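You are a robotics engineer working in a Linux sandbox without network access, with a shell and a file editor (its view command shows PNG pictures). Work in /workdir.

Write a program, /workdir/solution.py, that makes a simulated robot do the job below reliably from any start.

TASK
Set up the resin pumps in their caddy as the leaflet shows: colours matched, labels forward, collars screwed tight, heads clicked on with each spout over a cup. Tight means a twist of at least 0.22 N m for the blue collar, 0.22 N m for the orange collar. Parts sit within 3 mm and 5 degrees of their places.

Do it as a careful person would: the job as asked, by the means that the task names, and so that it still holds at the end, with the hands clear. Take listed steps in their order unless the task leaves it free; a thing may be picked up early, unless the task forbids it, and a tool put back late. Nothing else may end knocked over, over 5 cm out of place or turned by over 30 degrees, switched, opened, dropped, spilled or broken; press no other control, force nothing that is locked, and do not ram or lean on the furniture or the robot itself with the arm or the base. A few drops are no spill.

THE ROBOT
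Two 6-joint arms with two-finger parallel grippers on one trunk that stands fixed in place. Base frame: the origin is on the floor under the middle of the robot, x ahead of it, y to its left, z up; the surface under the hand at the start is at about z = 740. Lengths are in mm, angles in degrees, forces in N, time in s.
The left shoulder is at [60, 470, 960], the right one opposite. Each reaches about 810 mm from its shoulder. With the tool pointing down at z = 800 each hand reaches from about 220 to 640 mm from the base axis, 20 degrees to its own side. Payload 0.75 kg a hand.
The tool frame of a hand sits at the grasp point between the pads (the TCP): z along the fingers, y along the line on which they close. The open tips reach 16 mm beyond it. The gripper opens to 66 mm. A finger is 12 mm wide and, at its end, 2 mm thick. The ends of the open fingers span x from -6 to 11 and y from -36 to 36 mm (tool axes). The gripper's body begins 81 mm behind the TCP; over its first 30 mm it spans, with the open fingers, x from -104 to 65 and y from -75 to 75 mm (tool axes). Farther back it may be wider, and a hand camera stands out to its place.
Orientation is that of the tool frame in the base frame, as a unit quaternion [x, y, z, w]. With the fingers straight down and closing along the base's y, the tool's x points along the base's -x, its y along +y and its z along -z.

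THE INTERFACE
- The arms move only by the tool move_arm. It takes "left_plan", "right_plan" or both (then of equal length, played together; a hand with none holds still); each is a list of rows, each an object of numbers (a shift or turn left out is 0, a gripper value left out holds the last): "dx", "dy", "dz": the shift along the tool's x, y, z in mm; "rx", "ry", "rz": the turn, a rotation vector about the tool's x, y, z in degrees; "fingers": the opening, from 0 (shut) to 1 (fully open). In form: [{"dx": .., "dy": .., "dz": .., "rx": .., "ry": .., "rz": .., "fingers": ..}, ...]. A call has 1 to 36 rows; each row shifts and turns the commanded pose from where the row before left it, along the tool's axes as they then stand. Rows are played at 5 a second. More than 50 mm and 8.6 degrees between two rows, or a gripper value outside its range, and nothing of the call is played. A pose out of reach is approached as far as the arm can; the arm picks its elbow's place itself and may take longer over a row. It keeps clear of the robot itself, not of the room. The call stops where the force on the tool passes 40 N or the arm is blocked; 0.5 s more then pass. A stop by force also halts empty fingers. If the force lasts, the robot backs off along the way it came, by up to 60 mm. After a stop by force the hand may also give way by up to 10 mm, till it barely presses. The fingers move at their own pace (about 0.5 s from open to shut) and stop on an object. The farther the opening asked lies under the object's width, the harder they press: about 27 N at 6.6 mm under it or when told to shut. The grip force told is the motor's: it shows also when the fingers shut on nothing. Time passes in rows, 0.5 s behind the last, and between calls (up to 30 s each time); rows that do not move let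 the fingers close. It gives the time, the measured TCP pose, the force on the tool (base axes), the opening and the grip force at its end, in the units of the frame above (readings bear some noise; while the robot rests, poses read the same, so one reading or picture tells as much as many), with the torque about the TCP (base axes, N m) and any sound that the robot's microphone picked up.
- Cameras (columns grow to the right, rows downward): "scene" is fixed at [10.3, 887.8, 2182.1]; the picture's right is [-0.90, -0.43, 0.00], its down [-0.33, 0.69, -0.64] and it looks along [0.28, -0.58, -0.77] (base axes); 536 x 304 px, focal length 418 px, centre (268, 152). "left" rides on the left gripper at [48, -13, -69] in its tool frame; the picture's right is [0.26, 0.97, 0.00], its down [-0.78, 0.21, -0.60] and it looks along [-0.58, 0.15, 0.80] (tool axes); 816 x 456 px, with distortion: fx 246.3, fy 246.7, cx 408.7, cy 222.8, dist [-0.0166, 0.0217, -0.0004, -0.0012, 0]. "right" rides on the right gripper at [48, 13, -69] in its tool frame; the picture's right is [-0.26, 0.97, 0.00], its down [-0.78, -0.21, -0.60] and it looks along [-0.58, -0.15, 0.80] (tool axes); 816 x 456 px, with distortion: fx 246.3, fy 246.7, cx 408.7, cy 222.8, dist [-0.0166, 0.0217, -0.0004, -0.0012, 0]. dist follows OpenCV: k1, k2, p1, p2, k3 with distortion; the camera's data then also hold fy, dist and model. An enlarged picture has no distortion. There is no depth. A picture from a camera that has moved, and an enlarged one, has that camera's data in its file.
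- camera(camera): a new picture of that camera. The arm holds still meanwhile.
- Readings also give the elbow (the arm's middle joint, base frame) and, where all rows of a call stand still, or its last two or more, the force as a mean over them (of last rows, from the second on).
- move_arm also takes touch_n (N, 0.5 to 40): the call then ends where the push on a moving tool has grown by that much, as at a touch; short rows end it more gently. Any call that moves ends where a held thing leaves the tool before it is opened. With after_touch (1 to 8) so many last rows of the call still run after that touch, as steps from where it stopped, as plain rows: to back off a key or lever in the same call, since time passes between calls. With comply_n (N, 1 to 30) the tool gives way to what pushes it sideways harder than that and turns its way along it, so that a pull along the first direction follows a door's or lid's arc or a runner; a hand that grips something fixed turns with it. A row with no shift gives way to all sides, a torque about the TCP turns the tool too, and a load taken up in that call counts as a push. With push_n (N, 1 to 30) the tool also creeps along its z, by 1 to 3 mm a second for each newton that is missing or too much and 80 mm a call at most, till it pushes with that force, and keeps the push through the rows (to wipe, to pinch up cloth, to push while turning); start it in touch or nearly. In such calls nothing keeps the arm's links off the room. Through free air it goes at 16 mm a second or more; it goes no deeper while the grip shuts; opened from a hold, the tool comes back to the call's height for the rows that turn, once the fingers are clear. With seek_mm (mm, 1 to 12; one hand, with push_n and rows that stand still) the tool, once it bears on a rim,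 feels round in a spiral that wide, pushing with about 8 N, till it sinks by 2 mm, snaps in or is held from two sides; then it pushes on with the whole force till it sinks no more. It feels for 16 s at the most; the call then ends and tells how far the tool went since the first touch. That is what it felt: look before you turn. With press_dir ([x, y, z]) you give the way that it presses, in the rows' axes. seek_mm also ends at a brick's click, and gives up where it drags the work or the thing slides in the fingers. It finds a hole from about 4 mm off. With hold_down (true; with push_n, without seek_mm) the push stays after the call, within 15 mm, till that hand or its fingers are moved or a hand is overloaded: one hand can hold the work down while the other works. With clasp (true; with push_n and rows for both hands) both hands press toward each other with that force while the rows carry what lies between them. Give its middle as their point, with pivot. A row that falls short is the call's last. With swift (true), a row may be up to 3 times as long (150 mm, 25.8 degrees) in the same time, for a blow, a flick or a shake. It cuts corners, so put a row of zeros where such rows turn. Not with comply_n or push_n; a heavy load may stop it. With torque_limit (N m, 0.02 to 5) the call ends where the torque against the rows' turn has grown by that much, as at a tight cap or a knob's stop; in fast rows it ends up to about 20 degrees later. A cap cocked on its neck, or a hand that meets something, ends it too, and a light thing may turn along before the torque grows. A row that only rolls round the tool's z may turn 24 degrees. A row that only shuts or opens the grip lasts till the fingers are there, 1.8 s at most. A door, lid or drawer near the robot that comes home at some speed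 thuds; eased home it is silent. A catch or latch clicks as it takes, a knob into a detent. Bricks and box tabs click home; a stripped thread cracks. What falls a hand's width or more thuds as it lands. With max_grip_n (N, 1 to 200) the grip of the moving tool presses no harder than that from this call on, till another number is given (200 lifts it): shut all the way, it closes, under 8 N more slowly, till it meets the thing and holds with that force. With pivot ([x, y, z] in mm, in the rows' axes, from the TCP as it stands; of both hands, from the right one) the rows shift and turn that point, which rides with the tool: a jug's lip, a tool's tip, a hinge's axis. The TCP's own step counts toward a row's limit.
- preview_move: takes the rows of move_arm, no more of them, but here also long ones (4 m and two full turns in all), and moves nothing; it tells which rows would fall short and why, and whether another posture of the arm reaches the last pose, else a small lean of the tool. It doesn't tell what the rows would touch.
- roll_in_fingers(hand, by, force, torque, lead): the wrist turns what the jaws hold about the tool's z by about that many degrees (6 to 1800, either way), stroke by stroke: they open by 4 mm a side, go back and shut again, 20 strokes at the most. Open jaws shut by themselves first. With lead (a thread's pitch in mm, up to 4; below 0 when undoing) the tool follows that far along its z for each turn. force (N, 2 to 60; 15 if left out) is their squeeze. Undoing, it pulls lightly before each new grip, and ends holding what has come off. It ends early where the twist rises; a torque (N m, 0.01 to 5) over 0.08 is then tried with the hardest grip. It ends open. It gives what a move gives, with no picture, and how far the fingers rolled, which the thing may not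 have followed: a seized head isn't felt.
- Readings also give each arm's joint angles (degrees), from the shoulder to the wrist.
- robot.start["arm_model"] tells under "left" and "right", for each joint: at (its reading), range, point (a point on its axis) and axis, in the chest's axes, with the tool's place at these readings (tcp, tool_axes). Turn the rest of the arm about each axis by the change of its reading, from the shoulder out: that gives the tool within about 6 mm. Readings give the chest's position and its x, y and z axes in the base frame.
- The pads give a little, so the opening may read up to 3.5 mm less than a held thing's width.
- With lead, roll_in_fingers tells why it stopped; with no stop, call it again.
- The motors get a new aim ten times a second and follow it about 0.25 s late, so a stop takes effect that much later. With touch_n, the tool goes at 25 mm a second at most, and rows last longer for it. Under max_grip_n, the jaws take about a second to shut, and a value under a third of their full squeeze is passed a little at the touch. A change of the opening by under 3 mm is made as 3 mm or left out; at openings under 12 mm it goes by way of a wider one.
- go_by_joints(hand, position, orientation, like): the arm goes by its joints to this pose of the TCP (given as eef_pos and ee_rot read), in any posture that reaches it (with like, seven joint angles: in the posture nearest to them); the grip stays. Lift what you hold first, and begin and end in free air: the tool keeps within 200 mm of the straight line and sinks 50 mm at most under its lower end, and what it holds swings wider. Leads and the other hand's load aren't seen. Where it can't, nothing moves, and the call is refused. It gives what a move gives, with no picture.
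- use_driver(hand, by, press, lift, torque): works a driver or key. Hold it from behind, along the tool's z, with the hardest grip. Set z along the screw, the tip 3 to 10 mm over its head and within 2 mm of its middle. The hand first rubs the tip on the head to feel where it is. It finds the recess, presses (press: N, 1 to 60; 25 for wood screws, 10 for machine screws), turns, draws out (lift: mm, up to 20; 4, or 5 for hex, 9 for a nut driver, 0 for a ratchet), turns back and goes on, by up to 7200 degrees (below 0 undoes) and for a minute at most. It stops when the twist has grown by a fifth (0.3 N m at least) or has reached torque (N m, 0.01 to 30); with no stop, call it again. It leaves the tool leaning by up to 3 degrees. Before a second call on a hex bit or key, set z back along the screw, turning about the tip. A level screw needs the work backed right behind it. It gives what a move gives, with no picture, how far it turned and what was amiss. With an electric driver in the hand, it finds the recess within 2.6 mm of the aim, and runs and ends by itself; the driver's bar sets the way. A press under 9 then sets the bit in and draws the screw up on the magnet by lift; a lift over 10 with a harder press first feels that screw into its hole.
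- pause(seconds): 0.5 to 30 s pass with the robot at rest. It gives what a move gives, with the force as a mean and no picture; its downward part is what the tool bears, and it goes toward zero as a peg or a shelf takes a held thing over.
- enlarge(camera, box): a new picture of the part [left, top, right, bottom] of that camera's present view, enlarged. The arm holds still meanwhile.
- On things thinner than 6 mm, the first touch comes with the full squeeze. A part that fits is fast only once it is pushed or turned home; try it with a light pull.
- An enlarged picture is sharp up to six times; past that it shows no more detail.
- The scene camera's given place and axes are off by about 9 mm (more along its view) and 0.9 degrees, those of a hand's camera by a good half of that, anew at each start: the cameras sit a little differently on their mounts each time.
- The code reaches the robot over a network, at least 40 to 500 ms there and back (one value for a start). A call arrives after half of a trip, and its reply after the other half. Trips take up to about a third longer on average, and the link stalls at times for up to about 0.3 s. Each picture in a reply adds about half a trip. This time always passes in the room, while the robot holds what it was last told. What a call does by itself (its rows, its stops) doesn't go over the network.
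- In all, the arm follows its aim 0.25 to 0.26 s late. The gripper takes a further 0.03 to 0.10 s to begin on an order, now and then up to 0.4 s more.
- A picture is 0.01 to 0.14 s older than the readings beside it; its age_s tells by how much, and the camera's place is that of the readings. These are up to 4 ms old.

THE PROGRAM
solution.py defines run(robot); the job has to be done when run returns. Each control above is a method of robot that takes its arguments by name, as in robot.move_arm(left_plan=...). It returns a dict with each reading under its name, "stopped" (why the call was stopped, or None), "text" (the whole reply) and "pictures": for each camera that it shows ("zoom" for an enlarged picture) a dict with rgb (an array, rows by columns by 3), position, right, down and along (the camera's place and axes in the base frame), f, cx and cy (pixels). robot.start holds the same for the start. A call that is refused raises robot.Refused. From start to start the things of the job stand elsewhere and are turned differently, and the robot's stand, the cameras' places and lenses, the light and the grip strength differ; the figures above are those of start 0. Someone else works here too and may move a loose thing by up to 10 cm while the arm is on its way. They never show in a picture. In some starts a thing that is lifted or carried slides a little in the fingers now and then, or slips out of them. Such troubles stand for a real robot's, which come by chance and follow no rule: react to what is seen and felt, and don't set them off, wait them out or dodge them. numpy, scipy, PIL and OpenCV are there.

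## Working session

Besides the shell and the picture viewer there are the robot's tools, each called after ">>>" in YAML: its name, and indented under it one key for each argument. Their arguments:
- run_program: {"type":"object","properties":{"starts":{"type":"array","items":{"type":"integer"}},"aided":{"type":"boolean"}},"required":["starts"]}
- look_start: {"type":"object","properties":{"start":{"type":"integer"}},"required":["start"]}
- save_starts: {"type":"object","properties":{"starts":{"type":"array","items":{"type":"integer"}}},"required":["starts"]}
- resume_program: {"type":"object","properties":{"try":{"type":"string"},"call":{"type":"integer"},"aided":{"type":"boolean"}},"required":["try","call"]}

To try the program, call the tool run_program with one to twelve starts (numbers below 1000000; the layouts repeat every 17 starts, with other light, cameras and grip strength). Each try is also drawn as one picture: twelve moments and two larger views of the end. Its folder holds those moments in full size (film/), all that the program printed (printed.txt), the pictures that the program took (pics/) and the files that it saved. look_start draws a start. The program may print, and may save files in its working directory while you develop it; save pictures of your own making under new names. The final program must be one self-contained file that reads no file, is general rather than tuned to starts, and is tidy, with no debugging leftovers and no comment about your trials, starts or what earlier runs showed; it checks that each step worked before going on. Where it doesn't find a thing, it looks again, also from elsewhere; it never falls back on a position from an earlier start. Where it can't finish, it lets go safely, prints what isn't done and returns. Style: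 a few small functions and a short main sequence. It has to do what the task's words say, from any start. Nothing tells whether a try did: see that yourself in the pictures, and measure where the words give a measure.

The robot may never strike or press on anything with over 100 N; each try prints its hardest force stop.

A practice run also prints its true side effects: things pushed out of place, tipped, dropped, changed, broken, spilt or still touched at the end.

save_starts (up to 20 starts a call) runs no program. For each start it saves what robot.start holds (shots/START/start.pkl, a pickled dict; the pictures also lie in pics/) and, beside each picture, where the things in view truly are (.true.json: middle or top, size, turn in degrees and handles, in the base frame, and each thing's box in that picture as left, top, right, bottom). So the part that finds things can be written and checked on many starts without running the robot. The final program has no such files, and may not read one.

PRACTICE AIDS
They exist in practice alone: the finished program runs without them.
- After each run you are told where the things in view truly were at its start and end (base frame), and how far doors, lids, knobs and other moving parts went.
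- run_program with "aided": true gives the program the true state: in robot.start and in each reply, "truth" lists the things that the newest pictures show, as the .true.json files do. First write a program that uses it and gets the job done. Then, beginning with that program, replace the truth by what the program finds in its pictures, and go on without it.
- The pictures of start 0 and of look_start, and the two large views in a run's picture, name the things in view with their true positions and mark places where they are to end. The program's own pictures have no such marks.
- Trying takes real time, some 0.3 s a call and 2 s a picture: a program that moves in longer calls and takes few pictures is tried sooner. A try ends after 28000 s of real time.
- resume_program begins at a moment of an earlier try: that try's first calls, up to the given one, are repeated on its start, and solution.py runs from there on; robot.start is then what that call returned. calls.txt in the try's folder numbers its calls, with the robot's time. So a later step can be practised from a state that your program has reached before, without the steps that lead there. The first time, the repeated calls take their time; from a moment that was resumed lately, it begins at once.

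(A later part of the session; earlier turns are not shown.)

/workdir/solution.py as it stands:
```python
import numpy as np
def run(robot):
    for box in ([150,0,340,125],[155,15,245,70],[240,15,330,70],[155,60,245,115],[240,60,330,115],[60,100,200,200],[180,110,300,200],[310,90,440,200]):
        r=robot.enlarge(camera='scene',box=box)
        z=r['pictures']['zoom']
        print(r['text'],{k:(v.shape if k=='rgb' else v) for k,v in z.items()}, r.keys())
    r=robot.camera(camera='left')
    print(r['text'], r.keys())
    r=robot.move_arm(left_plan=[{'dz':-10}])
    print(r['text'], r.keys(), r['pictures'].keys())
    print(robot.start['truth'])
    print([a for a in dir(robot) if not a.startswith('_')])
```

View /workdir/v/a.png

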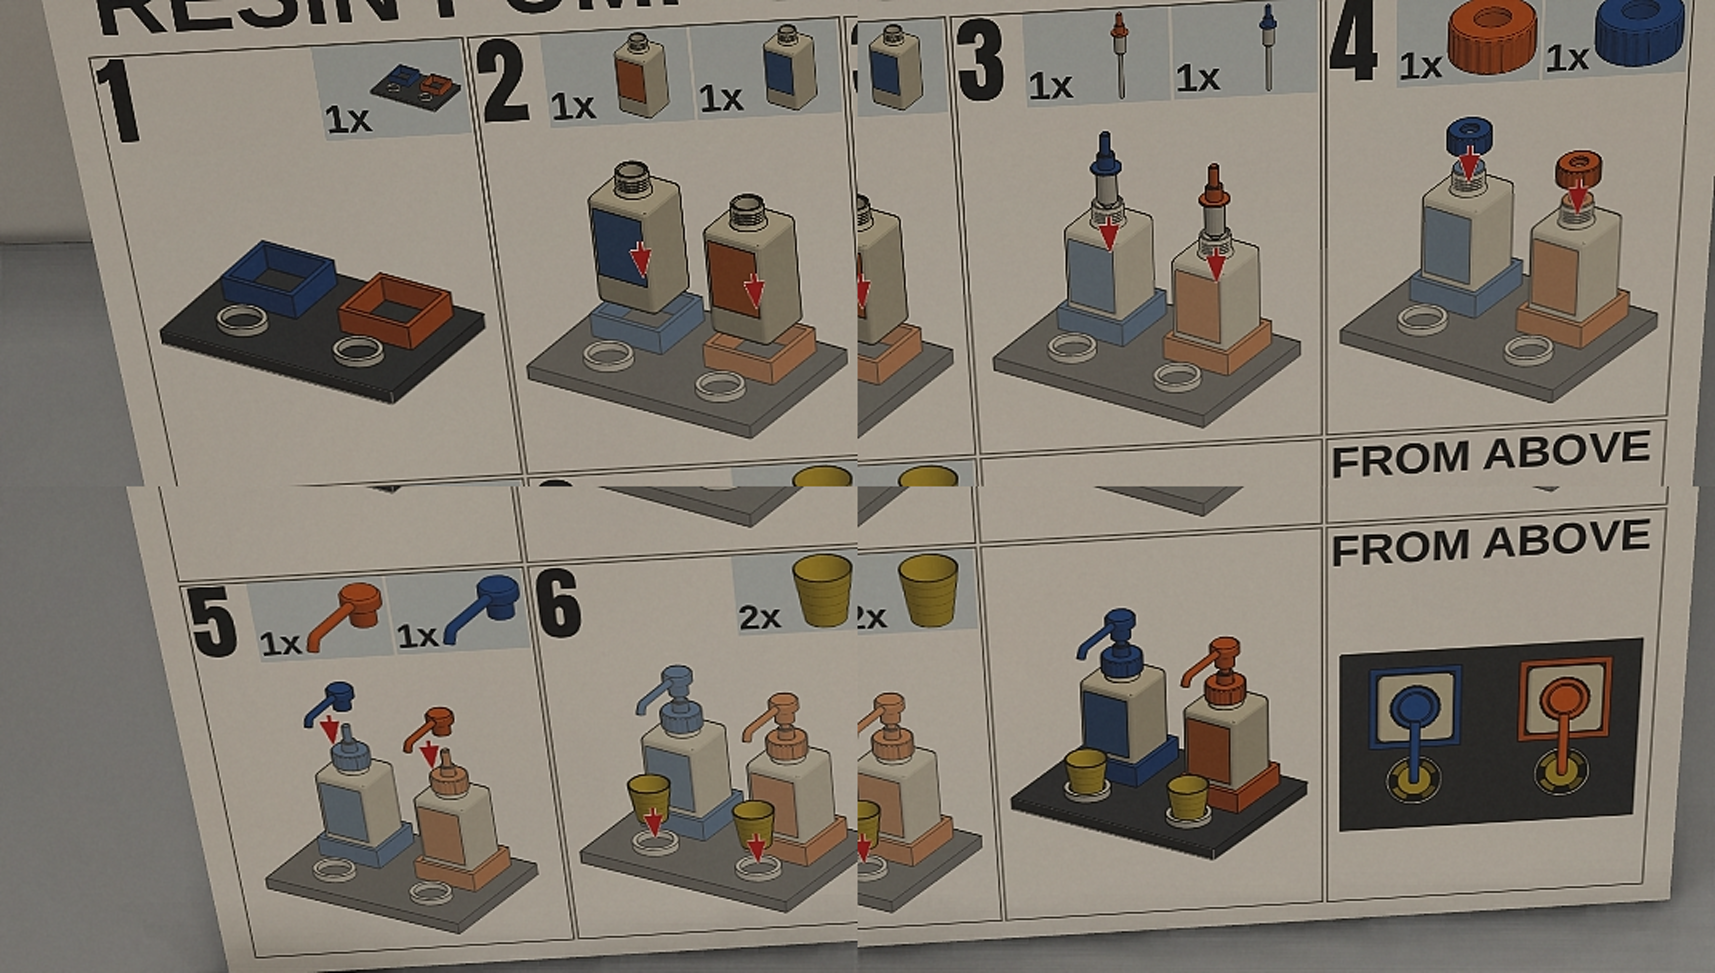

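View /workdir/v/b.png

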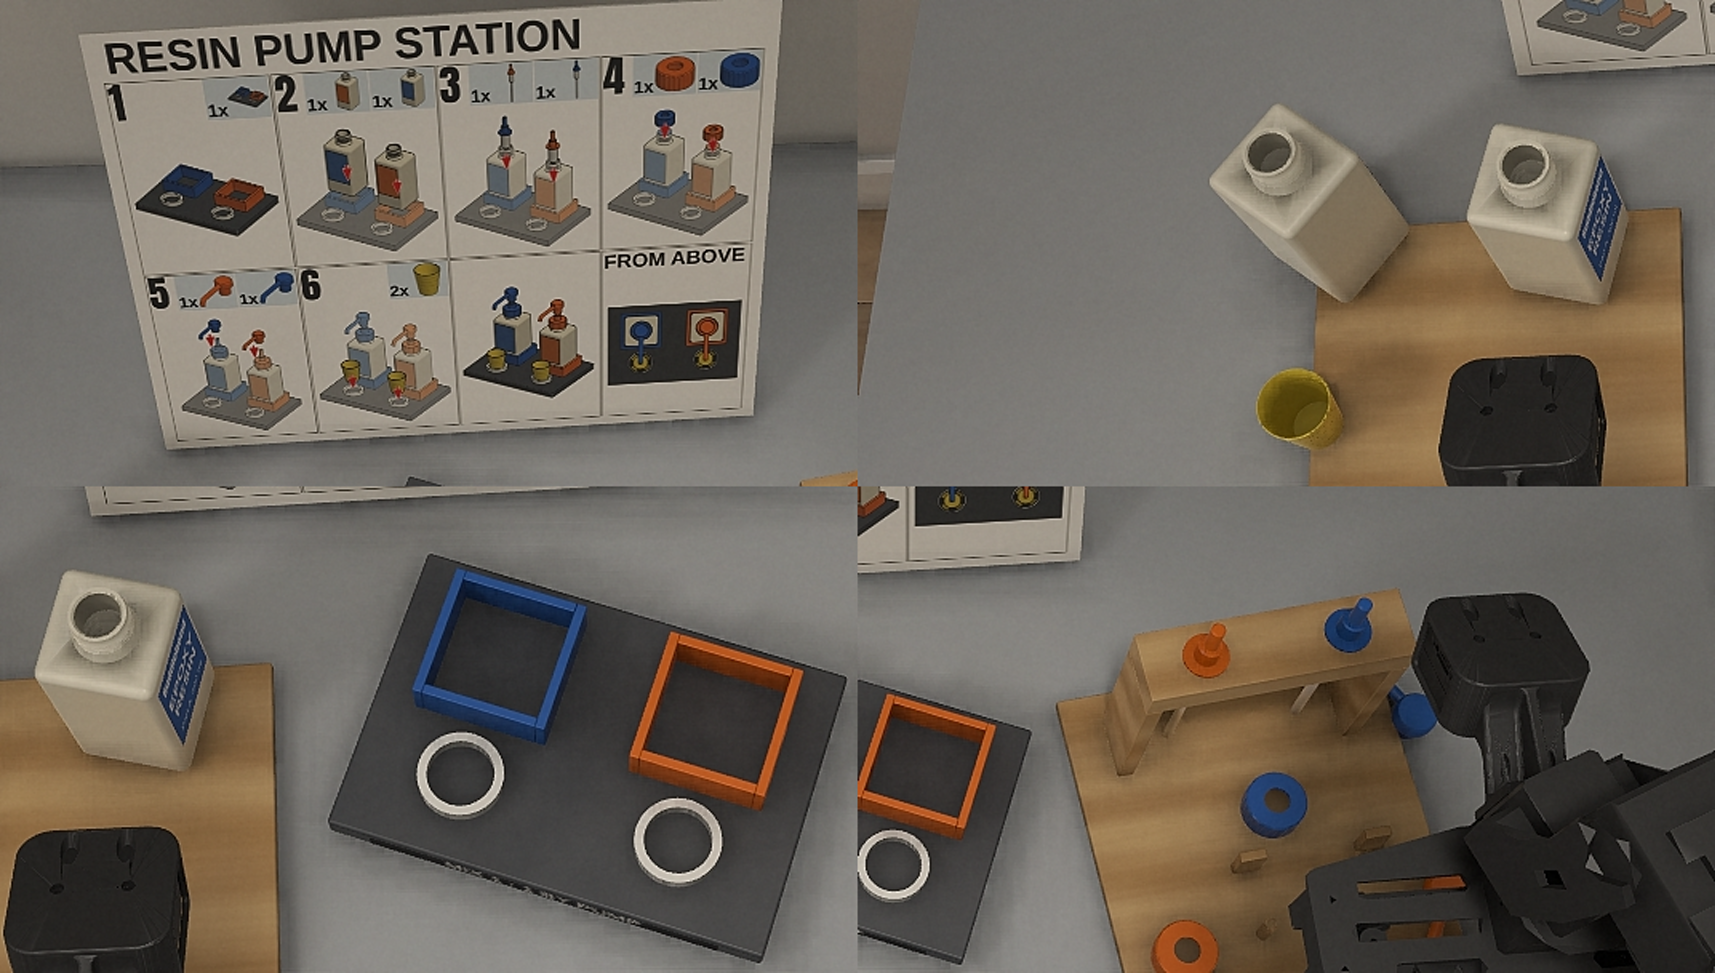

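```bash
cd /workdir; mkdir -p dev; cat > dev/base.py <<'E'
import numpy as np, pickle, time, os
from scipy.spatial.transform import Rotation as Rot
np.set_printoptions(precision=1,suppress=True,linewidth=200)
LOG=[]
def mat(R=np.eye(3),p=(0,0,0)):
    T=np.eye(4);T[:3,:3]=R;T[:3,3]=p;return T
def down(p,yaw=0,lean=0):
    R=Rot.from_euler('z',yaw,degrees=True).as_matrix()@Rot.from_euler('y',-lean,degrees=True).as_matrix()@np.diag([-1.,1,-1])
    return mat(R,p)
def rv(R): return Rot.from_matrix(R[:3,:3]).as_rotvec(degrees=True)
class Dev:
    def __init__(s,robot):
        s.robot=robot; s.r=robot.start; s.cmd={h:s.pose(h) for h in('left','right')}; s.n=0
        LOG.append(('start',{k:v for k,v in robot.start.items()}))
    def pose(s,h): return mat(Rot.from_quat(s.r[h+'_ee_rot']).as_matrix(),s.r[h+'_eef_pos'])
    def call(s,name,**k):
        t=time.time(); r=getattr(s.robot,name)(**k); s.n+=1
        if 'left_eef_pos' in r: s.r=r
        LOG.append((name,k,r,{h:T.copy() for h,T in s.cmd.items()},time.time()-t)); return r
    def rows(s,A,B,mm=30,deg=8):
        w=rv(A[:3,:3].T@B[:3,:3]); n=int(max(1,np.ceil(np.linalg.norm(B[:3,3]-A[:3,3])/mm),np.ceil(np.linalg.norm(w)/deg)))
        out=[];R=A[:3,:3]
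        for i in range(n):
            d=R.T@(B[:3,3]-A[:3,3])/n
            out.append(dict(zip(('dx','dy','dz','rx','ry','rz'),map(float,[*d,*(w/n)]))))
            R=R@Rot.from_rotvec(w/n,degrees=True).as_matrix()
        return out
    def go(s,h,T,fingers=None,mm=30,deg=8,say=True,**k):
        rows=s.rows(s.cmd[h],T,mm,deg)
        if fingers is not None: rows[0]['fingers']=fingers
        s.cmd[h]=T.copy()
        for i in range(0,len(rows),36): r=s.call('move_arm',**{h+'_plan':rows[i:i+36]},**k)
        P=s.pose(h)
        if say: print(s.n,h,'cmd',T[:3,3],'err',P[:3,3]-T[:3,3],rv(P[:3,:3]@T[:3,:3].T),'F',r[h+'_force'],'w',r[h+'_gripper_width'],'q',r[h+'_joint angles'],r['stopped'] or '')
        return r
    def pic(s,c): return s.call('camera',camera=c)['pictures'][c]
    def zoom(s,c,box): return s.call('enlarge',camera=c,box=[int(b) for b in box])['pictures']['zoom']
    def save(s): pickle.dump(LOG,open('log.pkl','wb'))
def thing(r,name): return [t for t in r['truth'] if t['name']==name]
E
cat dev/base.py > solution.py; cat >> solution.py <<'E'
def run(robot):
    d=Dev(robot)
    print(os.getcwd(), os.listdir('.'))
    t0=time.time()
    rng=np.random.default_rng(0)
    for h,sg in(('right',-1),('left',1)):
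        o='left' if h=='right' else 'right'
        d.go(o,down([300,-sg*450,1050]))
        for i in range(14):
            p=np.array([rng.uniform(250,450),sg*rng.uniform(20,300),rng.uniform(930,1020)])
            to=np.degrees(np.arctan2(-90-p[1],600-p[0]))
            d.go(h,down(p,to+rng.uniform(-25,25),rng.uniform(-10,25)))
            d.pic(h)
        T=d.cmd[h].copy()
        for ax in range(3):
          for dd in [1,1,1,1,1,1,-1,-1,-1,-1,-1,-1]:
            T[ax,3]+=dd; d.go(h,T)
    print(time.time()-t0)
    d.go('left',down([250,500,1050]))
    d.pic('scene')
    d.save()
E
```

```text
(no output)
```

>>> run_program:
  starts: [14,7]
  aided: true

```text
start 14: the program ran to its end; ended at 119 s after 132 calls; force stops 0; side effects: none; picture: runs/004_start14/film.png
truly, at the start (base frame, mm): pump caddy middle [564.0, -98.0, 760.0], turned -110.0 degrees; square resin bottle middle [593.0, 119.0, 812.0], turned -13.0 degrees; blue pump middle [605.0, -387.0, 830.0], turned -81.0 degrees; dosing cup middle [407.0, 82.0, 769.0], turned -62.0 degrees; square hardener bottle middle [604.0, 245.0, 812.0], turned 53.0 degrees; orange pump middle [593.0, -308.0, 830.0], turned -81.0 degrees; dosing cup middle [499.0, 251.0, 769.0], turned 75.0 degrees; blue collar middle [544.0, -366.0, 757.0], turned 169.0 degrees; blue pump head middle [619.0, -442.0, 753.0], turned 125.0 degrees; orange collar middle [456.0, -304.0, 757.0], turned -81.0 degrees; orange pump head middle [463.0, -448.0, 758.0], turned -112.0 degrees; pump board middle [525.0, -359.0, 806.0], turned -81.0 degrees; bottle board middle [505.0, 155.0, 744.0], turned -88.0 degrees
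truly, at the end (base frame, mm): pump caddy middle [564.0, -98.0, 760.0], turned -110.0 degrees; square resin bottle middle [593.0, 119.0, 812.0], turned -13.0 degrees; blue pump middle [605.0, -387.0, 830.0], turned -81.0 degrees; dosing cup middle [407.0, 82.0, 769.0], turned -62.0 degrees; square hardener bottle middle [604.0, 245.0, 812.0], turned 53.0 degrees; orange pump middle [593.0, -308.0, 830.0], turned -81.0 degrees; dosing cup middle [499.0, 251.0, 769.0], turned 75.0 degrees; blue collar middle [544.0, -366.0, 757.0], turned 169.0 degrees; blue pump head middle [619.0, -442.0, 753.0], turned 125.0 degrees; orange collar middle [456.0, -304.0, 757.0], turned -81.0 degrees; orange pump head middle [463.0, -448.0, 758.0], turned -112.0 degrees; pump board middle [525.0, -359.0, 806.0], turned -81.0 degrees
.1, -1.3] w 66.0 q [38.6, -2.0, 0.0, 107.1, 0.1, 72.2, 9.7] 
115 left cmd [332.6 252.1 986.4] err [-0.9  0.5 -2.4] [-0.4  0.6  0.1] F [1.1, -0.1, -2.4] w 66.0 q [38.6, -2.0, 0.0, 107.1, 0.2, 72.2, 9.7] 
116 left cmd [332.6 251.1 986.4] err [-0.9  1.5 -2.3] [-0.4  0.6  0.1] F [-0.4, 1.2, -2.3] w 66.0 q [38.6, -2.0, 0.0, 107.1, 0.2, 72.2, 9.7] 
117 left cmd [332.6 250.1 986.4] err [-0.9  2.4 -2.2] [-0.4  0.5 -0.1] F [-0.8, 2.4, -3.7] w 66.0 q [38.6, -2.0, 0.0, 107.1, 0.2, 72.2, 9.7] 
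118 left cmd [332.6 249.1 986.4] err [-1.5  2.6 -2.3] [-0.4  0.5 -0.1] F [-1.9, 3.1, -2.3] w 66.0 q [38.8, -2.0, 0.0, 107.1, 0.2, 72.2, 9.9] 
119 left cmd [332.6 249.1 987.4] err [-1.7  2.5 -3.2] [-0.4  0.5 -0.1] F [-0.7, 3.0, -2.9] w 66.0 q [38.8, -2.0, 0.0, 107.1, 0.2, 72.3, 9.9] 
120 left cmd [332.6 249.1 988.4] err [-1.3  2.  -2.5] [-0.4  0.5 -0.1] F [-3.9, 3.8, -2.1] w 66.0 q [38.8, -2.0, 0.0, 106.8, 0.2, 72.5, 9.9] 
121 left cmd [332.6 249.1 989.4] err [-1.5  2.  -3.4] [-0.4  0.5 -0.1] F [-1.4, 2.8, -3.0] w 66.0 q [38.8, -2.0, 0.0, 106.7, 0.2, 72.6, 10.0] 
122 left cmd [332.6 249.1 990.4] err [-2.   1.2 -3.2] [-0.3  0.6 -0.1] F [-2.8, 3.6, -3.7] w 66.0 q [39.0, -2.0, 0.0, 106.4, 0.2, 73.0, 10.1] 
123 left cmd [332.6 249.1 991.4] err [-1.8  1.1 -3.3] [-0.4  0.5 -0.1] F [-3.4, 3.1, -3.1] w 66.0 q [39.0, -2.0, 0.0, 106.3, 0.2, 73.1, 10.1] 
124 left cmd [332.6 249.1 992.4] err [-2.   1.3 -3.4] [-0.2  0.7 -0.1] F [-2.3, 3.5, -4.2] w 66.0 q [39.0, -2.0, 0.0, 106.2, 0.2, 73.4, 10.1] 
125 left cmd [332.6 249.1 991.4] err [-1.9  1.2 -2.2] [-0.2  0.7 -0.1] F [0.6, 1.3, -3.3] w 66.0 q [39.0, -2.0, 0.0, 106.2, 0.2, 73.4, 10.1] 
126 left cmd [332.6 249.1 990.4] err [-1.4  1.  -1.2] [-0.4  0.5 -0.1] F [-1.7, 2.3, -0.9] w 66.0 q [39.0, -2.0, 0.0, 106.1, 0.2, 73.2, 10.1] 
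127 left cmd [332.6 249.1 989.4] err [-0.9  0.5 -0.1] [-0.5  0.5 -0.1] F [-0.1, 0.5, 0.0] w 66.0 q [39.0, -2.0, 0.0, 106.1, 0.2, 73.0, 10.1] 
128 left cmd [332.6 249.1 988.4] err [-0.5 -0.3  0.8] [-0.6  0.2 -0.1] F [1.2, 0.5, 0.8] w 66.0 q [39.0, -2.0, 0.0, 106.1, 0.2, 72.9, 10.1] 
129 left cmd [332.6 249.1 987.4] err [-0.2 -0.6  1.8] [-0.7  0.2 -0.1] F [1.5, -0.1, 1.6] w 66.0 q [39.0, -2.0, 0.0, 106.1, 0.2, 72.7, 10.1] 
130 left cmd [332.6 249.1 986.4] err [ 0.  -0.8  2.3] [-0.8  0.1 -0.1] F [3.5, -1.2, 2.6] w 66.0 q [39.0, -2.0, 0.0, 106.3, 0.2, 72.5, 10.1] 
63.48750638961792
131 left cmd [ 250.  500. 1050.] err [-2.5 -2.5 -6.3] [-1.5  1.3  0. ] F [-0.4, -1.3, -3.8] w 66.0 q [-9.7, -31.4, 0.0, 122.2, 1.3, 90.7, -9.7]

start 7: the program ran to its end; ended at 144 s after 132 calls; force stops 0; side effects: none; picture: runs/004_start7/film.png
truly, at the start (base frame, mm): pump caddy middle [518.0, -95.0, 760.0], turned -90.0 degrees; square resin bottle middle [618.0, 80.0, 812.0], turned 1.0 degrees; blue pump middle [593.0, -394.0, 830.0], turned -86.0 degrees; dosing cup middle [474.0, 147.0, 769.0], turned -172.0 degrees; square hardener bottle middle [571.0, 215.0, 812.0], turned -114.0 degrees; orange pump middle [588.0, -314.0, 830.0], turned -86.0 degrees; dosing cup middle [457.0, 255.0, 769.0], turned -179.0 degrees; blue collar middle [625.0, -253.0, 753.0], turned -168.0 degrees; blue pump head middle [537.0, -407.0, 758.0], turned 180.0 degrees; orange collar middle [401.0, -379.0, 755.0], turned 128.0 degrees; orange pump head middle [454.0, -493.0, 753.0], turned -16.0 degrees; bottle board middle [538.0, 168.0, 744.0], turned -91.0 degrees; pump board middle [516.0, -359.0, 806.0], turned -86.0 degrees
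truly, at the end (base frame, mm): pump caddy middle [518.0, -95.0, 760.0], turned -90.0 degrees; square resin bottle middle [618.0, 80.0, 812.0], turned 1.0 degrees; blue pump middle [593.0, -394.0, 830.0], turned -86.0 degrees; dosing cup middle [474.0, 147.0, 769.0], turned -172.0 degrees; square hardener bottle middle [571.0, 215.0, 812.0], turned -114.0 degrees; orange pump middle [588.0, -314.0, 830.0], turned -86.0 degrees; dosing cup middle [457.0, 255.0, 769.0], turned -179.0 degrees; blue collar middle [625.0, -253.0, 753.0], turned -168.0 degrees; blue pump head middle [537.0, -407.0, 758.0], turned 180.0 degrees; orange collar middle [401.0, -379.0, 755.0], turned 128.0 degrees; orange pump head middle [454.0, -493.0, 753.0], turned -16.0 degrees; pump board middle [516.0, -359.0, 806.0], turned -86.0 degrees
.6, -0.8] w 66.0 q [38.8, -2.1, 0.0, 107.2, 0.1, 72.3, 10.0] 
115 left cmd [332.6 252.1 986.4] err [-1.7  0.2 -1.7] [-0.4  0.5  0. ] F [0.5, -1.2, -2.1] w 66.0 q [38.8, -2.1, 0.0, 107.1, 0.1, 72.3, 10.0] 
116 left cmd [332.6 251.1 986.4] err [-1.7  1.2 -1.6] [-0.4  0.5  0. ] F [0.3, 0.5, -1.9] w 66.0 q [38.8, -2.1, 0.0, 107.1, 0.1, 72.3, 10.0] 
117 left cmd [332.6 250.1 986.4] err [-1.8  2.2 -1.5] [-0.4  0.6  0.2] F [-2.0, 2.7, -2.0] w 66.0 q [38.8, -2.1, 0.0, 107.1, 0.1, 72.3, 10.1] 
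118 left cmd [332.6 249.1 986.4] err [-1.8  3.1 -1.3] [-0.4  0.6  0.2] F [-2.2, 2.9, -2.9] w 66.0 q [38.8, -2.1, 0.0, 107.1, 0.1, 72.3, 10.1] 
119 left cmd [332.6 249.1 987.4] err [-2.1  3.1 -1.6] [-0.3  0.5  0.2] F [-2.7, 3.2, -2.2] w 66.0 q [38.8, -2.2, 0.0, 107.0, 0.1, 72.6, 10.1] 
120 left cmd [332.6 249.1 988.4] err [-2.   3.  -2.4] [-0.3  0.5  0.2] F [-1.0, 3.1, -3.3] w 66.0 q [38.8, -2.2, 0.0, 106.9, 0.1, 72.6, 10.1] 
121 left cmd [332.6 249.1 989.4] err [-2.2  3.  -3.1] [-0.3  0.5  0.2] F [-2.2, 2.3, -2.8] w 66.0 q [38.8, -2.2, 0.0, 106.9, 0.1, 72.7, 10.1] 
122 left cmd [332.6 249.1 990.4] err [-2.3  3.  -3.4] [-0.3  0.6  0.2] F [-0.8, 2.1, -3.6] w 66.0 q [38.8, -2.2, 0.0, 106.7, 0.1, 72.9, 10.1] 
123 left cmd [332.6 249.1 991.4] err [-1.6  2.4 -2.9] [-0.3  0.5  0.2] F [-1.7, 3.3, -4.3] w 66.0 q [38.8, -2.2, 0.0, 106.5, 0.1, 73.1, 10.1] 
124 left cmd [332.6 249.1 992.4] err [-1.9  2.7 -3.4] [-0.3  0.6  0.2] F [-1.9, 3.5, -2.7] w 66.0 q [38.8, -2.2, 0.0, 106.3, 0.1, 73.4, 10.1] 
125 left cmd [332.6 249.1 991.4] err [-1.8  2.6 -2.2] [-0.3  0.6  0.2] F [-0.3, 1.4, -1.8] w 66.0 q [38.9, -2.2, 0.0, 106.3, 0.1, 73.4, 10.2] 
126 left cmd [332.6 249.1 990.4] err [-1.8  2.5 -1.1] [-0.3  0.6  0.2] F [-1.0, 0.8, -1.7] w 66.0 q [38.9, -2.2, 0.0, 106.3, 0.1, 73.3, 10.2] 
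127 left cmd [332.6 249.1 989.4] err [-0.8  1.6  0.4] [-0.5  0.3  0.2] F [2.1, -0.9, -0.1] w 66.0 q [38.9, -2.2, 0.0, 106.3, 0.1, 73.0, 10.2] 
128 left cmd [332.6 249.1 988.4] err [-0.3  1.1  1.4] [-0.6  0.1  0.2] F [3.4, -1.3, 1.2] w 66.0 q [38.9, -2.2, 0.0, 106.3, 0.1, 72.8, 10.2] 
129 left cmd [332.6 249.1 987.4] err [0.1 0.7 2.1] [-0.7  0.   0.2] F [2.5, -1.4, 1.7] w 66.0 q [38.9, -2.2, 0.0, 106.3, 0.1, 72.6, 10.2] 
130 left cmd [332.6 249.1 986.4] err [0.  0.8 2.2] [-0.7 -0.1  0.2] F [2.8, -2.0, 1.9] w 66.0 q [38.9, -2.2, 0.0, 106.5, 0.1, 72.4, 10.2] 
71.5335443019867
131 left cmd [ 250.  500. 1050.] err [-0.7 -2.1 -4.5] [-1.6  0.   0.2] F [3.2, 0.2, 0.3] w 66.0 q [-10.0, -31.8, 0.0, 122.1, 1.6, 90.1, -9.9]
```

```bash
cd /workdir; ls runs; ls runs/004*; cut -c1-200 runs/004*/printed.txt | head -70
```

```text
002_start1
003_start14
004_start14
004_start7
runs/004_start14:
calls.txt
film
film.png
log.pkl
pics
printed.txt
solution.py

runs/004_start7:
calls.txt
film
film.png
log.pkl
pics
printed.txt
solution.py
/workdir/runs/004_start14 ['.link', 'solution.py', 'printed.txt', 'pics']
1 left cmd [ 300.  450. 1050.] err [-1.6  0.2 -5.2] [-1.1  0.3  0.1] F [6.3, -0.5, 2.9] w 66.0 q [3.9, -22.5, 0.0, 115.4, 1.1, 87.3, 3.9] 
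2 right cmd [377.4 -95.5 933.7] err [ 0.8 -3.6 -0.4] [-0.7  0.2  0.1] F [-5.4, -7.5, -1.2] w 66.0 q [56.8, 26.2, 0.0, 79.3, -19.3, 72.5, 84.8] 
4 right cmd [ 432.6 -189.9  995.7] err [ 0.5 -0.1 -5.9] [-0.7  0.4 -0.5] F [7.1, 5.2, 0.4] w 66.0 q [37.9, 8.1, 0.0, 96.0, -2.9, 54.1, 6.5] 
6 right cmd [ 413.2  -20.8 1007.2] err [  3.2 -17.4   1.4] [ 0.1 -1.5  7.9] F [1.3, 0.5, 1.4] w 66.0 q [56.3, 53.9, 0.0, 14.4, -17.8, 110.5, 85.7] 
8 right cmd [ 285.1 -261.7  978.7] err [ 33.8 -31.2  -4.9] [-0.3 -0.7  7.7] F [4.4, 5.2, 0.6] w 66.0 q [35.2, -9.2, 0.0, 117.2, -1.5, 66.9, 9.4] 
10 right cmd [255.7 -54.8 990.4] err [  5.6 -42.9  -8.2] [-0.8 -0.9  8.1] F [-1.8, -7.7, -2.4] w 66.0 q [66.7, 9.6, 0.0, 93.6, -11.5, 71.1, 60.2] 
12 right cmd [ 326.7 -299.2 1018.3] err [ 38.1 -25.8  -7.3] [-0.2 -0.5  7.6] F [3.4, 2.5, -0.2] w 66.0 q [21.6, -10.4, 0.0, 111.9, 7.1, 67.5, -34.9] 
14 right cmd [ 387.7 -128.9  942.2] err [ 18.8 -22.1  -4.8] [-0.5 -0.6  7.9] F [-5.3, -6.6, -1.0] w 66.0 q [43.8, 19.4, 0.0, 87.8, -3.1, 64.7, 15.4] 
16 right cmd [ 312.  -156.  1010.1] err [ 26.1 -28.1  -9.3] [-0.6 -0.8  7.1] F [6.2, 5.8, 1.1] w 66.0 q [46.3, 6.6, 0.0, 93.1, -1.1, 77.6, 4.8] 
18 right cmd [ 364.3 -110.1  983.5] err [ 15.5 -26.   -3.1] [-0.4 -0.8  7.9] F [-5.3, -7.2, -2.2] w 66.0 q [47.7, 19.2, 0.0, 79.3, -3.4, 78.5, 43.6] 
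20 right cmd [428.1 -83.6 986.1] err [ 11.1 -19.8  -2.9] [-0.5 -0.3  7.7] F [-5.8, -9.0, -2.3] w 66.0 q [50.7, 29.2, 0.0, 64.8, -18.3, 78.7, 68.4] 
22 right cmd [ 407.4  -87.  1008.9] err [  9.  -17.9  -1.6] [-0.6 -1.3  7.7] F [-9.6, -8.3, -4.6] w 66.0 q [46.8, 31.3, 0.0, 54.7, -2.8, 92.8, 61.9] 
24 right cmd [ 280.1 -146.1 1001.7] err [ 24.2 -36.3  -9.4] [-1.2 -0.8  7.1] F [6.8, 6.7, 0.3] w 66.0 q [47.3, 8.6, 0.0, 92.4, 4.4, 85.1, 43.2] 
26 right cmd [330.9 -75.6 938.2] err [ 11.3 -34.   -3.9] [-0.4 -0.6  7.7] F [-5.3, -7.5, -1.2] w 66.0 q [52.4, 22.0, 0.0, 83.8, -1.0, 73.8, 44.0] 
28 right cmd [ 384.4  -75.9 1014.8] err [  7.1 -20.6  -3.8] [-0.5 -1.1  8. ] F [-8.9, -7.5, -3.8] w 66.0 q [46.9, 32.9, 0.0, 51.3, 3.8, 99.4, 49.9] 
30 right cmd [ 385.4  -75.9 1014.8] err [  6.7 -19.7  -3.4] [-0.5 -1.   8. ] F [-9.4, -9.3, -4.2] w 66.0 q [46.9, 33.3, 0.0, 50.5, 3.9, 99.8, 49.9] 
31 right cmd [ 386.4  -75.9 1014.8] err [  7.4 -19.1  -3.6] [-0.4 -1.1  7.9] F [-9.1, -9.6, -3.9] w 66.0 q [46.8, 33.9, 0.0, 49.6, 3.9, 100.2, 49.9] 
32 right cmd [ 387.4  -75.9 1014.8] err [  7.2 -19.4  -3.8] [-0.5 -1.   7.9] F [-9.4, -10.2, -4.0] w 66.0 q [46.7, 33.9, 0.0, 49.5, 3.9, 100.3, 49.9] 
33 right cmd [ 388.4  -75.9 1014.8] err [  7.1 -19.9  -3.7] [-0.5 -1.   7.8] F [-10.3, -10.2, -4.0] w 66.0 q [46.6, 34.0, 0.0, 49.4, 3.9, 100.3, 49.9] 
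34 right cmd [ 389.4  -75.9 1014.8] err [  6.6 -19.5  -4. ] [-0.5 -1.   7.8] F [-9.2, -9.1, -3.6] w 66.0 q [46.6, 34.3, 0.0, 49.0, 3.9, 100.5, 49.9] 
35 right cmd [ 390.4  -75.9 1014.8] err [  7.7 -18.9  -2.9] [-0.4 -1.1  7.6] F [-10.9, -9.3, -4.6] w 66.0 q [46.5, 34.8, 0.0, 47.9, 3.9, 101.0, 49.9] 
36 right cmd [ 389.4  -75.9 1014.8] err [  8.8 -19.   -2.9] [-0.4 -1.1  7.6] F [-1.8, -2.3, 0.3] w 66.0 q [46.5, 34.8, 0.0, 47.9, 3.9, 101.0, 49.9] 
37 right cmd [ 388.4  -75.9 1014.8] err [ 10.1 -18.7  -3.1] [-0.3 -1.2  7.6] F [3.6, 4.4, 2.7] w 66.0 q [46.4, 34.8, 0.0, 47.9, 3.9, 100.8, 49.9] 
38 right cmd [ 387.4  -75.9 1014.8] err [ 10.8 -19.1  -5.6] [-0.5 -1.   7.6] F [6.2, 6.2, 2.0] w 66.0 q [46.4, 34.8, 0.0, 48.4, 3.9, 100.6, 49.9] 
39 right cmd [ 386.4  -75.9 1014.8] err [ 11.5 -19.6  -7.8] [-0.6 -0.8  7.5] F [6.1, 6.0, 3.1] w 66.0 q [46.4, 34.7, 0.0, 48.9, 3.9, 100.4, 49.9] 
40 right cmd [ 385.4  -75.9 1014.8] err [ 12.2 -19.8  -9.6] [-0.8 -0.6  7.6] F [8.5, 9.2, 2.4] w 66.0 q [46.4, 34.7, 0.0, 49.3, 3.9, 100.1, 49.9] 
41 right cmd [ 384.4  -75.9 1014.8] err [ 12.6 -20.5 -13.1] [-1.  -0.4  7.6] F [10.8, 11.8, 3.2] w 66.0 q [46.4, 34.7, 0.0, 50.0, 3.9, 99.8, 49.9] 
42 right cmd [ 384.4  -74.9 1014.8] err [ 12.3 -21.7 -13.3] [-1.  -0.3  7.6] F [3.2, 2.7, -1.5] w 66.0 q [46.4, 34.7, 0.0, 50.1, 3.9, 99.8, 49.9] 
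43 right cmd [ 384.4  -73.9 1014.8] err [ 12.2 -22.7 -13.1] [-1.  -0.4  7.4] F [2.3, 1.5, -1.3] w 66.0 q [46.5, 34.7, 0.0, 50.1, 3.9, 99.8, 50.0] 
44 right cmd [ 384.4  -72.9 1014.8] err [ 11.3 -23.1 -12.9] [-1.  -0.4  7.4] F [5.0, 4.9, -0.4] w 66.0 q [46.6, 34.6, 0.0, 50.1, 3.9, 99.8, 50.1] 
45 right cmd [ 384.4  -71.9 1014.8] err [ 10.5 -23.5 -10.4] [-1.  -0.4  7.4] F [-4.1, -4.9, -4.2] w 66.0 q [46.7, 34.6, 0.0, 49.6, 3.9, 100.2, 50.2] 
46 right cmd [ 384.4  -70.9 1014.8] err [ 10.9 -24.1  -9.2] [-0.9 -0.5  7.4] F [-4.3, -5.4, -3.9] w 66.0 q [46.7, 34.6, 0.0, 49.3, 3.9, 100.3, 50.2] 
47 right cmd [ 384.4  -69.9 1014.8] err [ 11.  -23.7  -5.2] [-0.6 -0.9  7.4] F [-7.5, -7.9, -5.0] w 66.0 q [46.8, 34.7, 0.0, 48.5, 3.9, 100.7, 50.3] 
48 right cmd [ 384.4  -70.9 1014.8] err [ 11.  -22.6  -5.1] [-0.6 -0.9  7.4] F [-1.7, -1.6, -1.0] w 66.0 q [46.8, 34.7, 0.0, 48.5, 3.9, 100.7, 50.3] 
49 right cmd [ 384.4  -71.9 1014.8] err [ 11.3 -21.3  -5.1] [-0.5 -0.9  7.5] F [4.4, 2.3, 2.7] w 66.0 q [46.8, 34.7, 0.0, 48.5, 3.9, 100.6, 50.3] 
50 right cmd [ 384.4  -72.9 1014.8] err [ 11.5 -20.3  -6.9] [-0.5 -1.   7.4] F [6.2, 6.6, 3.3] w 66.0 q [46.8, 34.6, 0.0, 48.9, 3.9, 100.3, 50.4] 
51 right cmd [ 384.4  -73.9 1014.8] err [ 11.1 -19.8  -8.1] [-0.7 -0.7  7.4] F [5.1, 6.6, 2.1] w 66.0 q [46.8, 34.6, 0.0, 49.2, 3.9, 100.2, 50.4] 
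52 right cmd [ 384.4  -74.9 1014.8] err [ 10.5 -19.   -9.2] [-0.8 -0.6  7.4] F [8.2, 9.2, 3.2] w 66.0 q [46.8, 34.6, 0.0, 49.4, 3.9, 100.1, 50.4] 
53 right cmd [ 384.4  -75.9 1014.8] err [ 10.1 -19.  -12.9] [-1.  -0.4  7.4] F [7.2, 7.9, -0.4] w 66.0 q [46.8, 34.6, 0.0, 50.2, 3.9, 99.8, 50.3] 
54 right cmd [ 384.4  -75.9 1015.8] err [  9.3 -19.5 -13.5] [-1.2 -0.1  7.5] F [1.3, 2.4, -2.7] w 66.0 q [46.8, 34.6, 0.0, 50.1, 3.9, 100.1, 50.3] 
55 right cmd [ 384.4  -75.9 1016.8] err [  8.8 -20.3 -14.2] [-1.3 -0.1  7.5] F [0.3, 0.5, -3.0] w 66.0 q [46.8, 34.6, 0.0, 50.1, 3.9, 100.3, 50.3] 
56 right cmd [ 384.4  -75.9 1017.8] err [  8.7 -20.5 -15. ] [-1.4 -0.1  7.5] F [-0.1, 1.3, -3.6] w 66.0 q [46.8, 34.5, 0.0, 50.1, 3.9, 100.4, 50.3] 
57 right cmd [ 384.4  -75.9 1018.8] err [  9.1 -20.1 -13.7] [-1.2 -0.2  7.6] F [-1.0, -1.7, -2.8] w 66.0 q [46.8, 34.5, 0.0, 49.6, 3.9, 100.6, 50.3] 
58 right cmd [ 384.4  -75.9 1019.8] err [  9.1 -20.1 -14.3] [-1.2 -0.2  7.6] F [-1.5, -1.8, -4.2] w 66.0 q [46.8, 34.5, 0.0, 49.6, 3.9, 100.6, 50.3] 
59 right cmd [ 384.4  -75.9 1020.8] err [  9.1 -20.2 -14. ] [-1.2 -0.2  7.6] F [-1.3, -2.0, -4.8] w 66.0 q [46.7, 34.5, 0.0, 49.4, 3.9, 100.9, 50.3] 
60 right cmd [ 384.4  -75.9 1019.8] err [  9.2 -20.1 -12.8] [-1.1 -0.2  7.5] F [2.6, 3.6, -0.2] w 66.0 q [46.7, 34.5, 0.0, 49.4, 3.9, 100.8, 50.3] 
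61 right cmd [ 384.4  -75.9 1018.8] err [  9.6 -19.8 -11.7] [-1.  -0.4  7.6] F [5.2, 5.2, 0.6] w 66.0 q [46.7, 34.5, 0.0, 49.4, 3.9, 100.7, 50.3] 
62 right cmd [ 384.4  -75.9 1017.8] err [  9.8 -19.3 -10.9] [-0.9 -0.5  7.4] F [7.8, 8.8, 3.2] w 66.0 q [46.7, 34.5, 0.0, 49.4, 3.9, 100.5, 50.3] 
63 right cmd [ 384.4  -75.9 1016.8] err [ 10.2 -18.9 -10.7] [-0.9 -0.5  7.4] F [9.2, 9.5, 3.2] w 66.0 q [46.7, 34.5, 0.0, 49.6, 3.9, 100.2, 50.3] 
64 right cmd [ 384.4  -75.9 1015.8] err [ 10.2 -18.9  -9.6] [-0.9 -0.5  7.4] F [4.2, 5.8, 0.3] w 66.0 q [46.7, 34.4, 0.0, 49.6, 3.9, 100.2, 50.3] 
65 right cmd [ 384.4  -75.9 1014.8] err [ 10.5 -18.9  -9.9] [-0.8 -0.6  7.4] F [7.8, 9.8, 2.7] w 66.0 q [46.7, 34.4, 0.0, 49.9, 3.9, 99.9, 50.3] 
66 right cmd [ 300. -450. 1050.] err [ 63.8 -27.1  -4.3] [ 0.6 -0.7  7.5] F [6.1, -0.2, 2.1] w 66.0 q [-1.7, -10.7, 0.0, 104.6, 0.6, 85.6, -9.2] 
67 left cmd [375.8 279.6 969.6] err [-6.5  5.  -1.5] [-0.5  0.7  0.3] F [-6.3, 3.3, -1.8] w 66.0 q [30.1, -1.6, 0.0, 110.1, 1.6, 64.4, -6.2] 
69 left cmd [ 335.   193.7 1019.6] err [-2.5  3.8 -0.6] [-0.5  0.5 -0.5] F [-5.2, 5.6, -2.8] w 66.0 q [45.7, 1.7, 0.0, 96.1, -1.5, 76.6, 21.0] 
71 left cmd [401.5 159.3 977.6] err [-4.2  0.7  0.1] [-0.3  0.5 -0.1] F [-8.4, 5.7, -2.3] w 66.0 q [42.5, 17.6, 0.0, 82.2, 0.1, 75.9, 5.2] 
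73 left cmd [ 396.9  219.1 1013.9] err [ 0.  -3.  -3.5] [-0.2  0.7  0.1] F [7.8, -5.3, 1.8] w 66.0 q [31.7, 5.4, 0.0, 94.2, 12.0, 69.9, -47.1] 
75 left cmd [435.5 291.  931.3] err [-0.9 -3.9  1.5] [-0.8  0.3 -0.6] F [3.2, -0.7, 1.5] w 66.0 q [20.2, 3.6, 0.0, 114.5, 18.6, 41.8, -40.4] 
77 left cmd [ 441.4   61.7 1017.5] err [-1.7  0.   0.6] [-0.4  0.5 -0.7] F [-7.5, 9.9, -4.1] w 66.0 q [49.7, 29.5, 0.0, 57.5, -7.4, 76.1, 25.6] 
79 left cmd [ 346.    85.1 1002.2] err [ 0.6 -2.8 -5.4] [ 0.4  0.2 -0.3] F [7.9, -9.8, 1.0] w 66.0 q [53.4, 26.1, 0.0, 65.2, 0.4, 89.7, 39.8] 
81 left cmd [ 357.8  144.  1013.8] err [-0.5 -3.  -4.1] [0.2 0.8 0.2] F [6.8, -7.1, 1.3] w 66.0 q [45.2, 7.6, 0.0, 91.4, 6.5, 67.3, -23.3] 
83 left cmd [372.9  27.9 994.7] err [-0.7  2.1  2.7] [-0.   0.4 -0.4] F [-6.6, 9.1, -3.4] w 66.0 q [54.8, 25.8, 0.0, 67.1, -0.5, 70.9, 2.9] 
85 left cmd [352.6 280.1 935.9] err [ 0.2 -3.7 -4.6] [-0.8  0.6  0.4] F [7.6, -4.9, -0.7] w 66.0 q [33.3, 8.4, 0.0, 105.0, 0.3, 74.5, -5.8] 
87 left cmd [ 318.9  140.5 1016.9] err [-0.6  2.7 -0.2] [-0.3  0.5 -0.2] F [-5.5, 7.9, -3.2] w 66.0 q [51.3, 12.1, 0.0, 82.6, 0.8, 86.4, 14.7] 
89 left cmd [298.3 268.7 950.3] err [-2.6 -2.7 -3.6] [-0.4  0.5  0.3] F [5.1, -4.9, 0.5] w 66.0 q [40.4, -4.5, 0.0, 117.5, 0.8, 67.0, -28.3] 
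91 left cmd [ 367.2  175.1 1002.9] err [-1.8  2.2 -1.2] [-0.3  0.3 -0.2] F [-6.1, 7.0, -3.0] w 66.0 q [43.6, 12.8, 0.0, 84.4, 0.4, 82.7, -2.5] 
93 left cmd [332.6 249.1 986.4] err [-1.5 -1.8 -2.8] [-0.3  0.5 -0.6] F [5.6, -6.4, 0.6] w 66.0 q [39.3, -1.4, 0.0, 106.6, 0.1, 72.3, 10.0] 
95 left cmd [333.6 249.1 986.4] err [-2.9 -1.3 -3.3] [-0.3  0.5 -0.4] F [1.5, -1.9, -1.8] w 66.0 q [39.3, -1.6, 0.0, 106.8, 0.0, 72.1, 10.1] 
96 left cmd [334.6 249.1 986.4] err [-3.8 -1.1 -3.4] [-0.3  0.5 -0.4] F [-1.9, 1.1, -1.6] w 66.0 q [39.3, -1.6, 0.0, 106.8, 0.0, 72.1, 10.1] 
97 left cmd [335.6 249.1 986.4] err [-5.2 -0.7 -3.3] [-0.3  0.6 -0.4] F [-1.9, 1.3, -3.6] w 66.0 q [39.3, -1.6, 0.0, 106.8, 0.0, 72.3, 10.1] 
```

```bash
cd /workdir; cat > dev/mont.py <<'E'
import sys,cv2,numpy as np
def mont(files,out,cols=3,w=None,label=True):
    I=[cv2.imread(f) if isinstance(f,str) else f for f in files]
    w=w or 1900//cols
    h=max(int(i.shape[0]*w/i.shape[1]) for i in I)
    O=np.zeros((-(-len(I)//cols)*h,cols*w,3),np.uint8)
    for k,i in enumerate(I):
        j=cv2.resize(i,(w,int(i.shape[0]*w/i.shape[1])),interpolation=cv2.INTER_AREA if w<i.shape[1] else cv2.INTER_CUBIC)
        if label and isinstance(files[k],str): cv2.putText(j,files[k].split('/')[-1][:-4],(4,14),0,.5,(0,255,0),1)
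        O[k//cols*h:k//cols*h+j.shape[0],k%cols*w:k%cols*w+w]=j
    cv2.imwrite(out,O)
if __name__=='__main__':
    mont(sys.argv[3:],'v/a.png',int(sys.argv[1]),int(sys.argv[2]) or None)
E
python3 dev/mont.py 3 600 $(ls runs/004_start14/pics/*.png | sed -n '4,9p;18,20p'); python3 -c "
import pickle
L=pickle.load(open('runs/004_start14/log.pkl','rb'))
for i in (2,6): print(L[i][2]['text'], L[i][2]['stopped'],L[i][4])
print([round(l[4],2) for l in L[1:40]])
"
```

```text
time: 6.0
left_eef_pos: [298.2, 450.3, 1044.4]
left_ee_rot: [-0.001, 1.0, -0.01, -0.003]
left_force: [4.7, -2.1, 1.2]
left_ft_torque: [0.11, 0.11, 0.12]
left_gripper_width: 66.0
left_finger_force: 0.1
left_joint angles: [3.8, -22.5, 0.0, 115.5, 1.1, 87.2, 3.7]
left_elbow: [-0.1, 474.1, 1259.9]
right_eef_pos: [378.2, -99.1, 933.3]
right_ee_rot: [0.193, 0.968, -0.038, 0.157]
right_force: [-5.4, -7.5, -1.2]
right_ft_torque: [0.07, 0.04, 0.12]
right_gripper_width: 66.0
right_finger_force: 0.1
right_joint angles: [56.8, 26.2, 0.0, 79.3, -19.3, 72.5, 84.8]
right_elbow: [161.9, -314.0, 1202.9]
right joints allow a turn about the tool's z of: [90.0, -260.0]
chest position: [-0.1, 0.0, 960.0]
chest axes: [[1.0, 0.0, 0.0], [0.0, 1.0, 0.0], [0.0, 0.0, 1.0]] None 0.9426746368408203
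time: 10.8
left_eef_pos: [297.8, 450.7, 1044.3]
left_ee_rot: [-0.001, 1.0, -0.01, -0.003]
left_force: [3.6, -0.7, 2.1]
left_ft_torque: [0.01, 0.07, 0.1]
left_gripper_width: 66.0
left_finger_force: 0.0
left_joint angles: [3.7, -22.6, 0.0, 115.6, 1.1, 87.2, 3.7]
left_elbow: [-0.1, 474.1, 1259.9]
right_eef_pos: [416.4, -38.2, 1008.6]
right_ee_rot: [0.305, 0.941, -0.036, 0.14]
right_force: [1.3, 0.5, 1.4]
right_ft_torque: [-0.01, -0.09, 0.09]
right_gripper_width: 66.0
right_finger_force: 0.1
right_joint angles: [56.3, 53.9, 0.0, 14.4, -17.8, 110.5, 85.7]
right_elbow: [213.9, -239.0, 1089.0]
right hand out of reach, approached as far as the arm can: row 10 (row 10: the arm is stretched; short by 18.0 mm and 8.0 degrees)
right joints allow a turn about the tool's z of: [90.0, -260.0]
chest position: [-0.1, 0.0, 960.0]
chest axes: [[1.0, 0.0, 0.0], [0.0, 1.0, 0.0], [0.0, 0.0, 1.0]] None 0.7521231174468994
[1.27, 0.94, 0.85, 0.71, 0.75, 0.75, 1.06, 0.83, 0.85, 0.65, 0.69, 0.84, 0.94, 0.66, 0.66, 0.47, 0.66, 0.61, 0.72, 0.5, 0.76, 0.55, 0.83, 0.64, 0.81, 0.57, 0.79, 0.61, 0.66, 0.38, 0.41, 0.34, 0.35, 0.35, 0.29, 0.29, 0.28, 0.48, 0.32]
```

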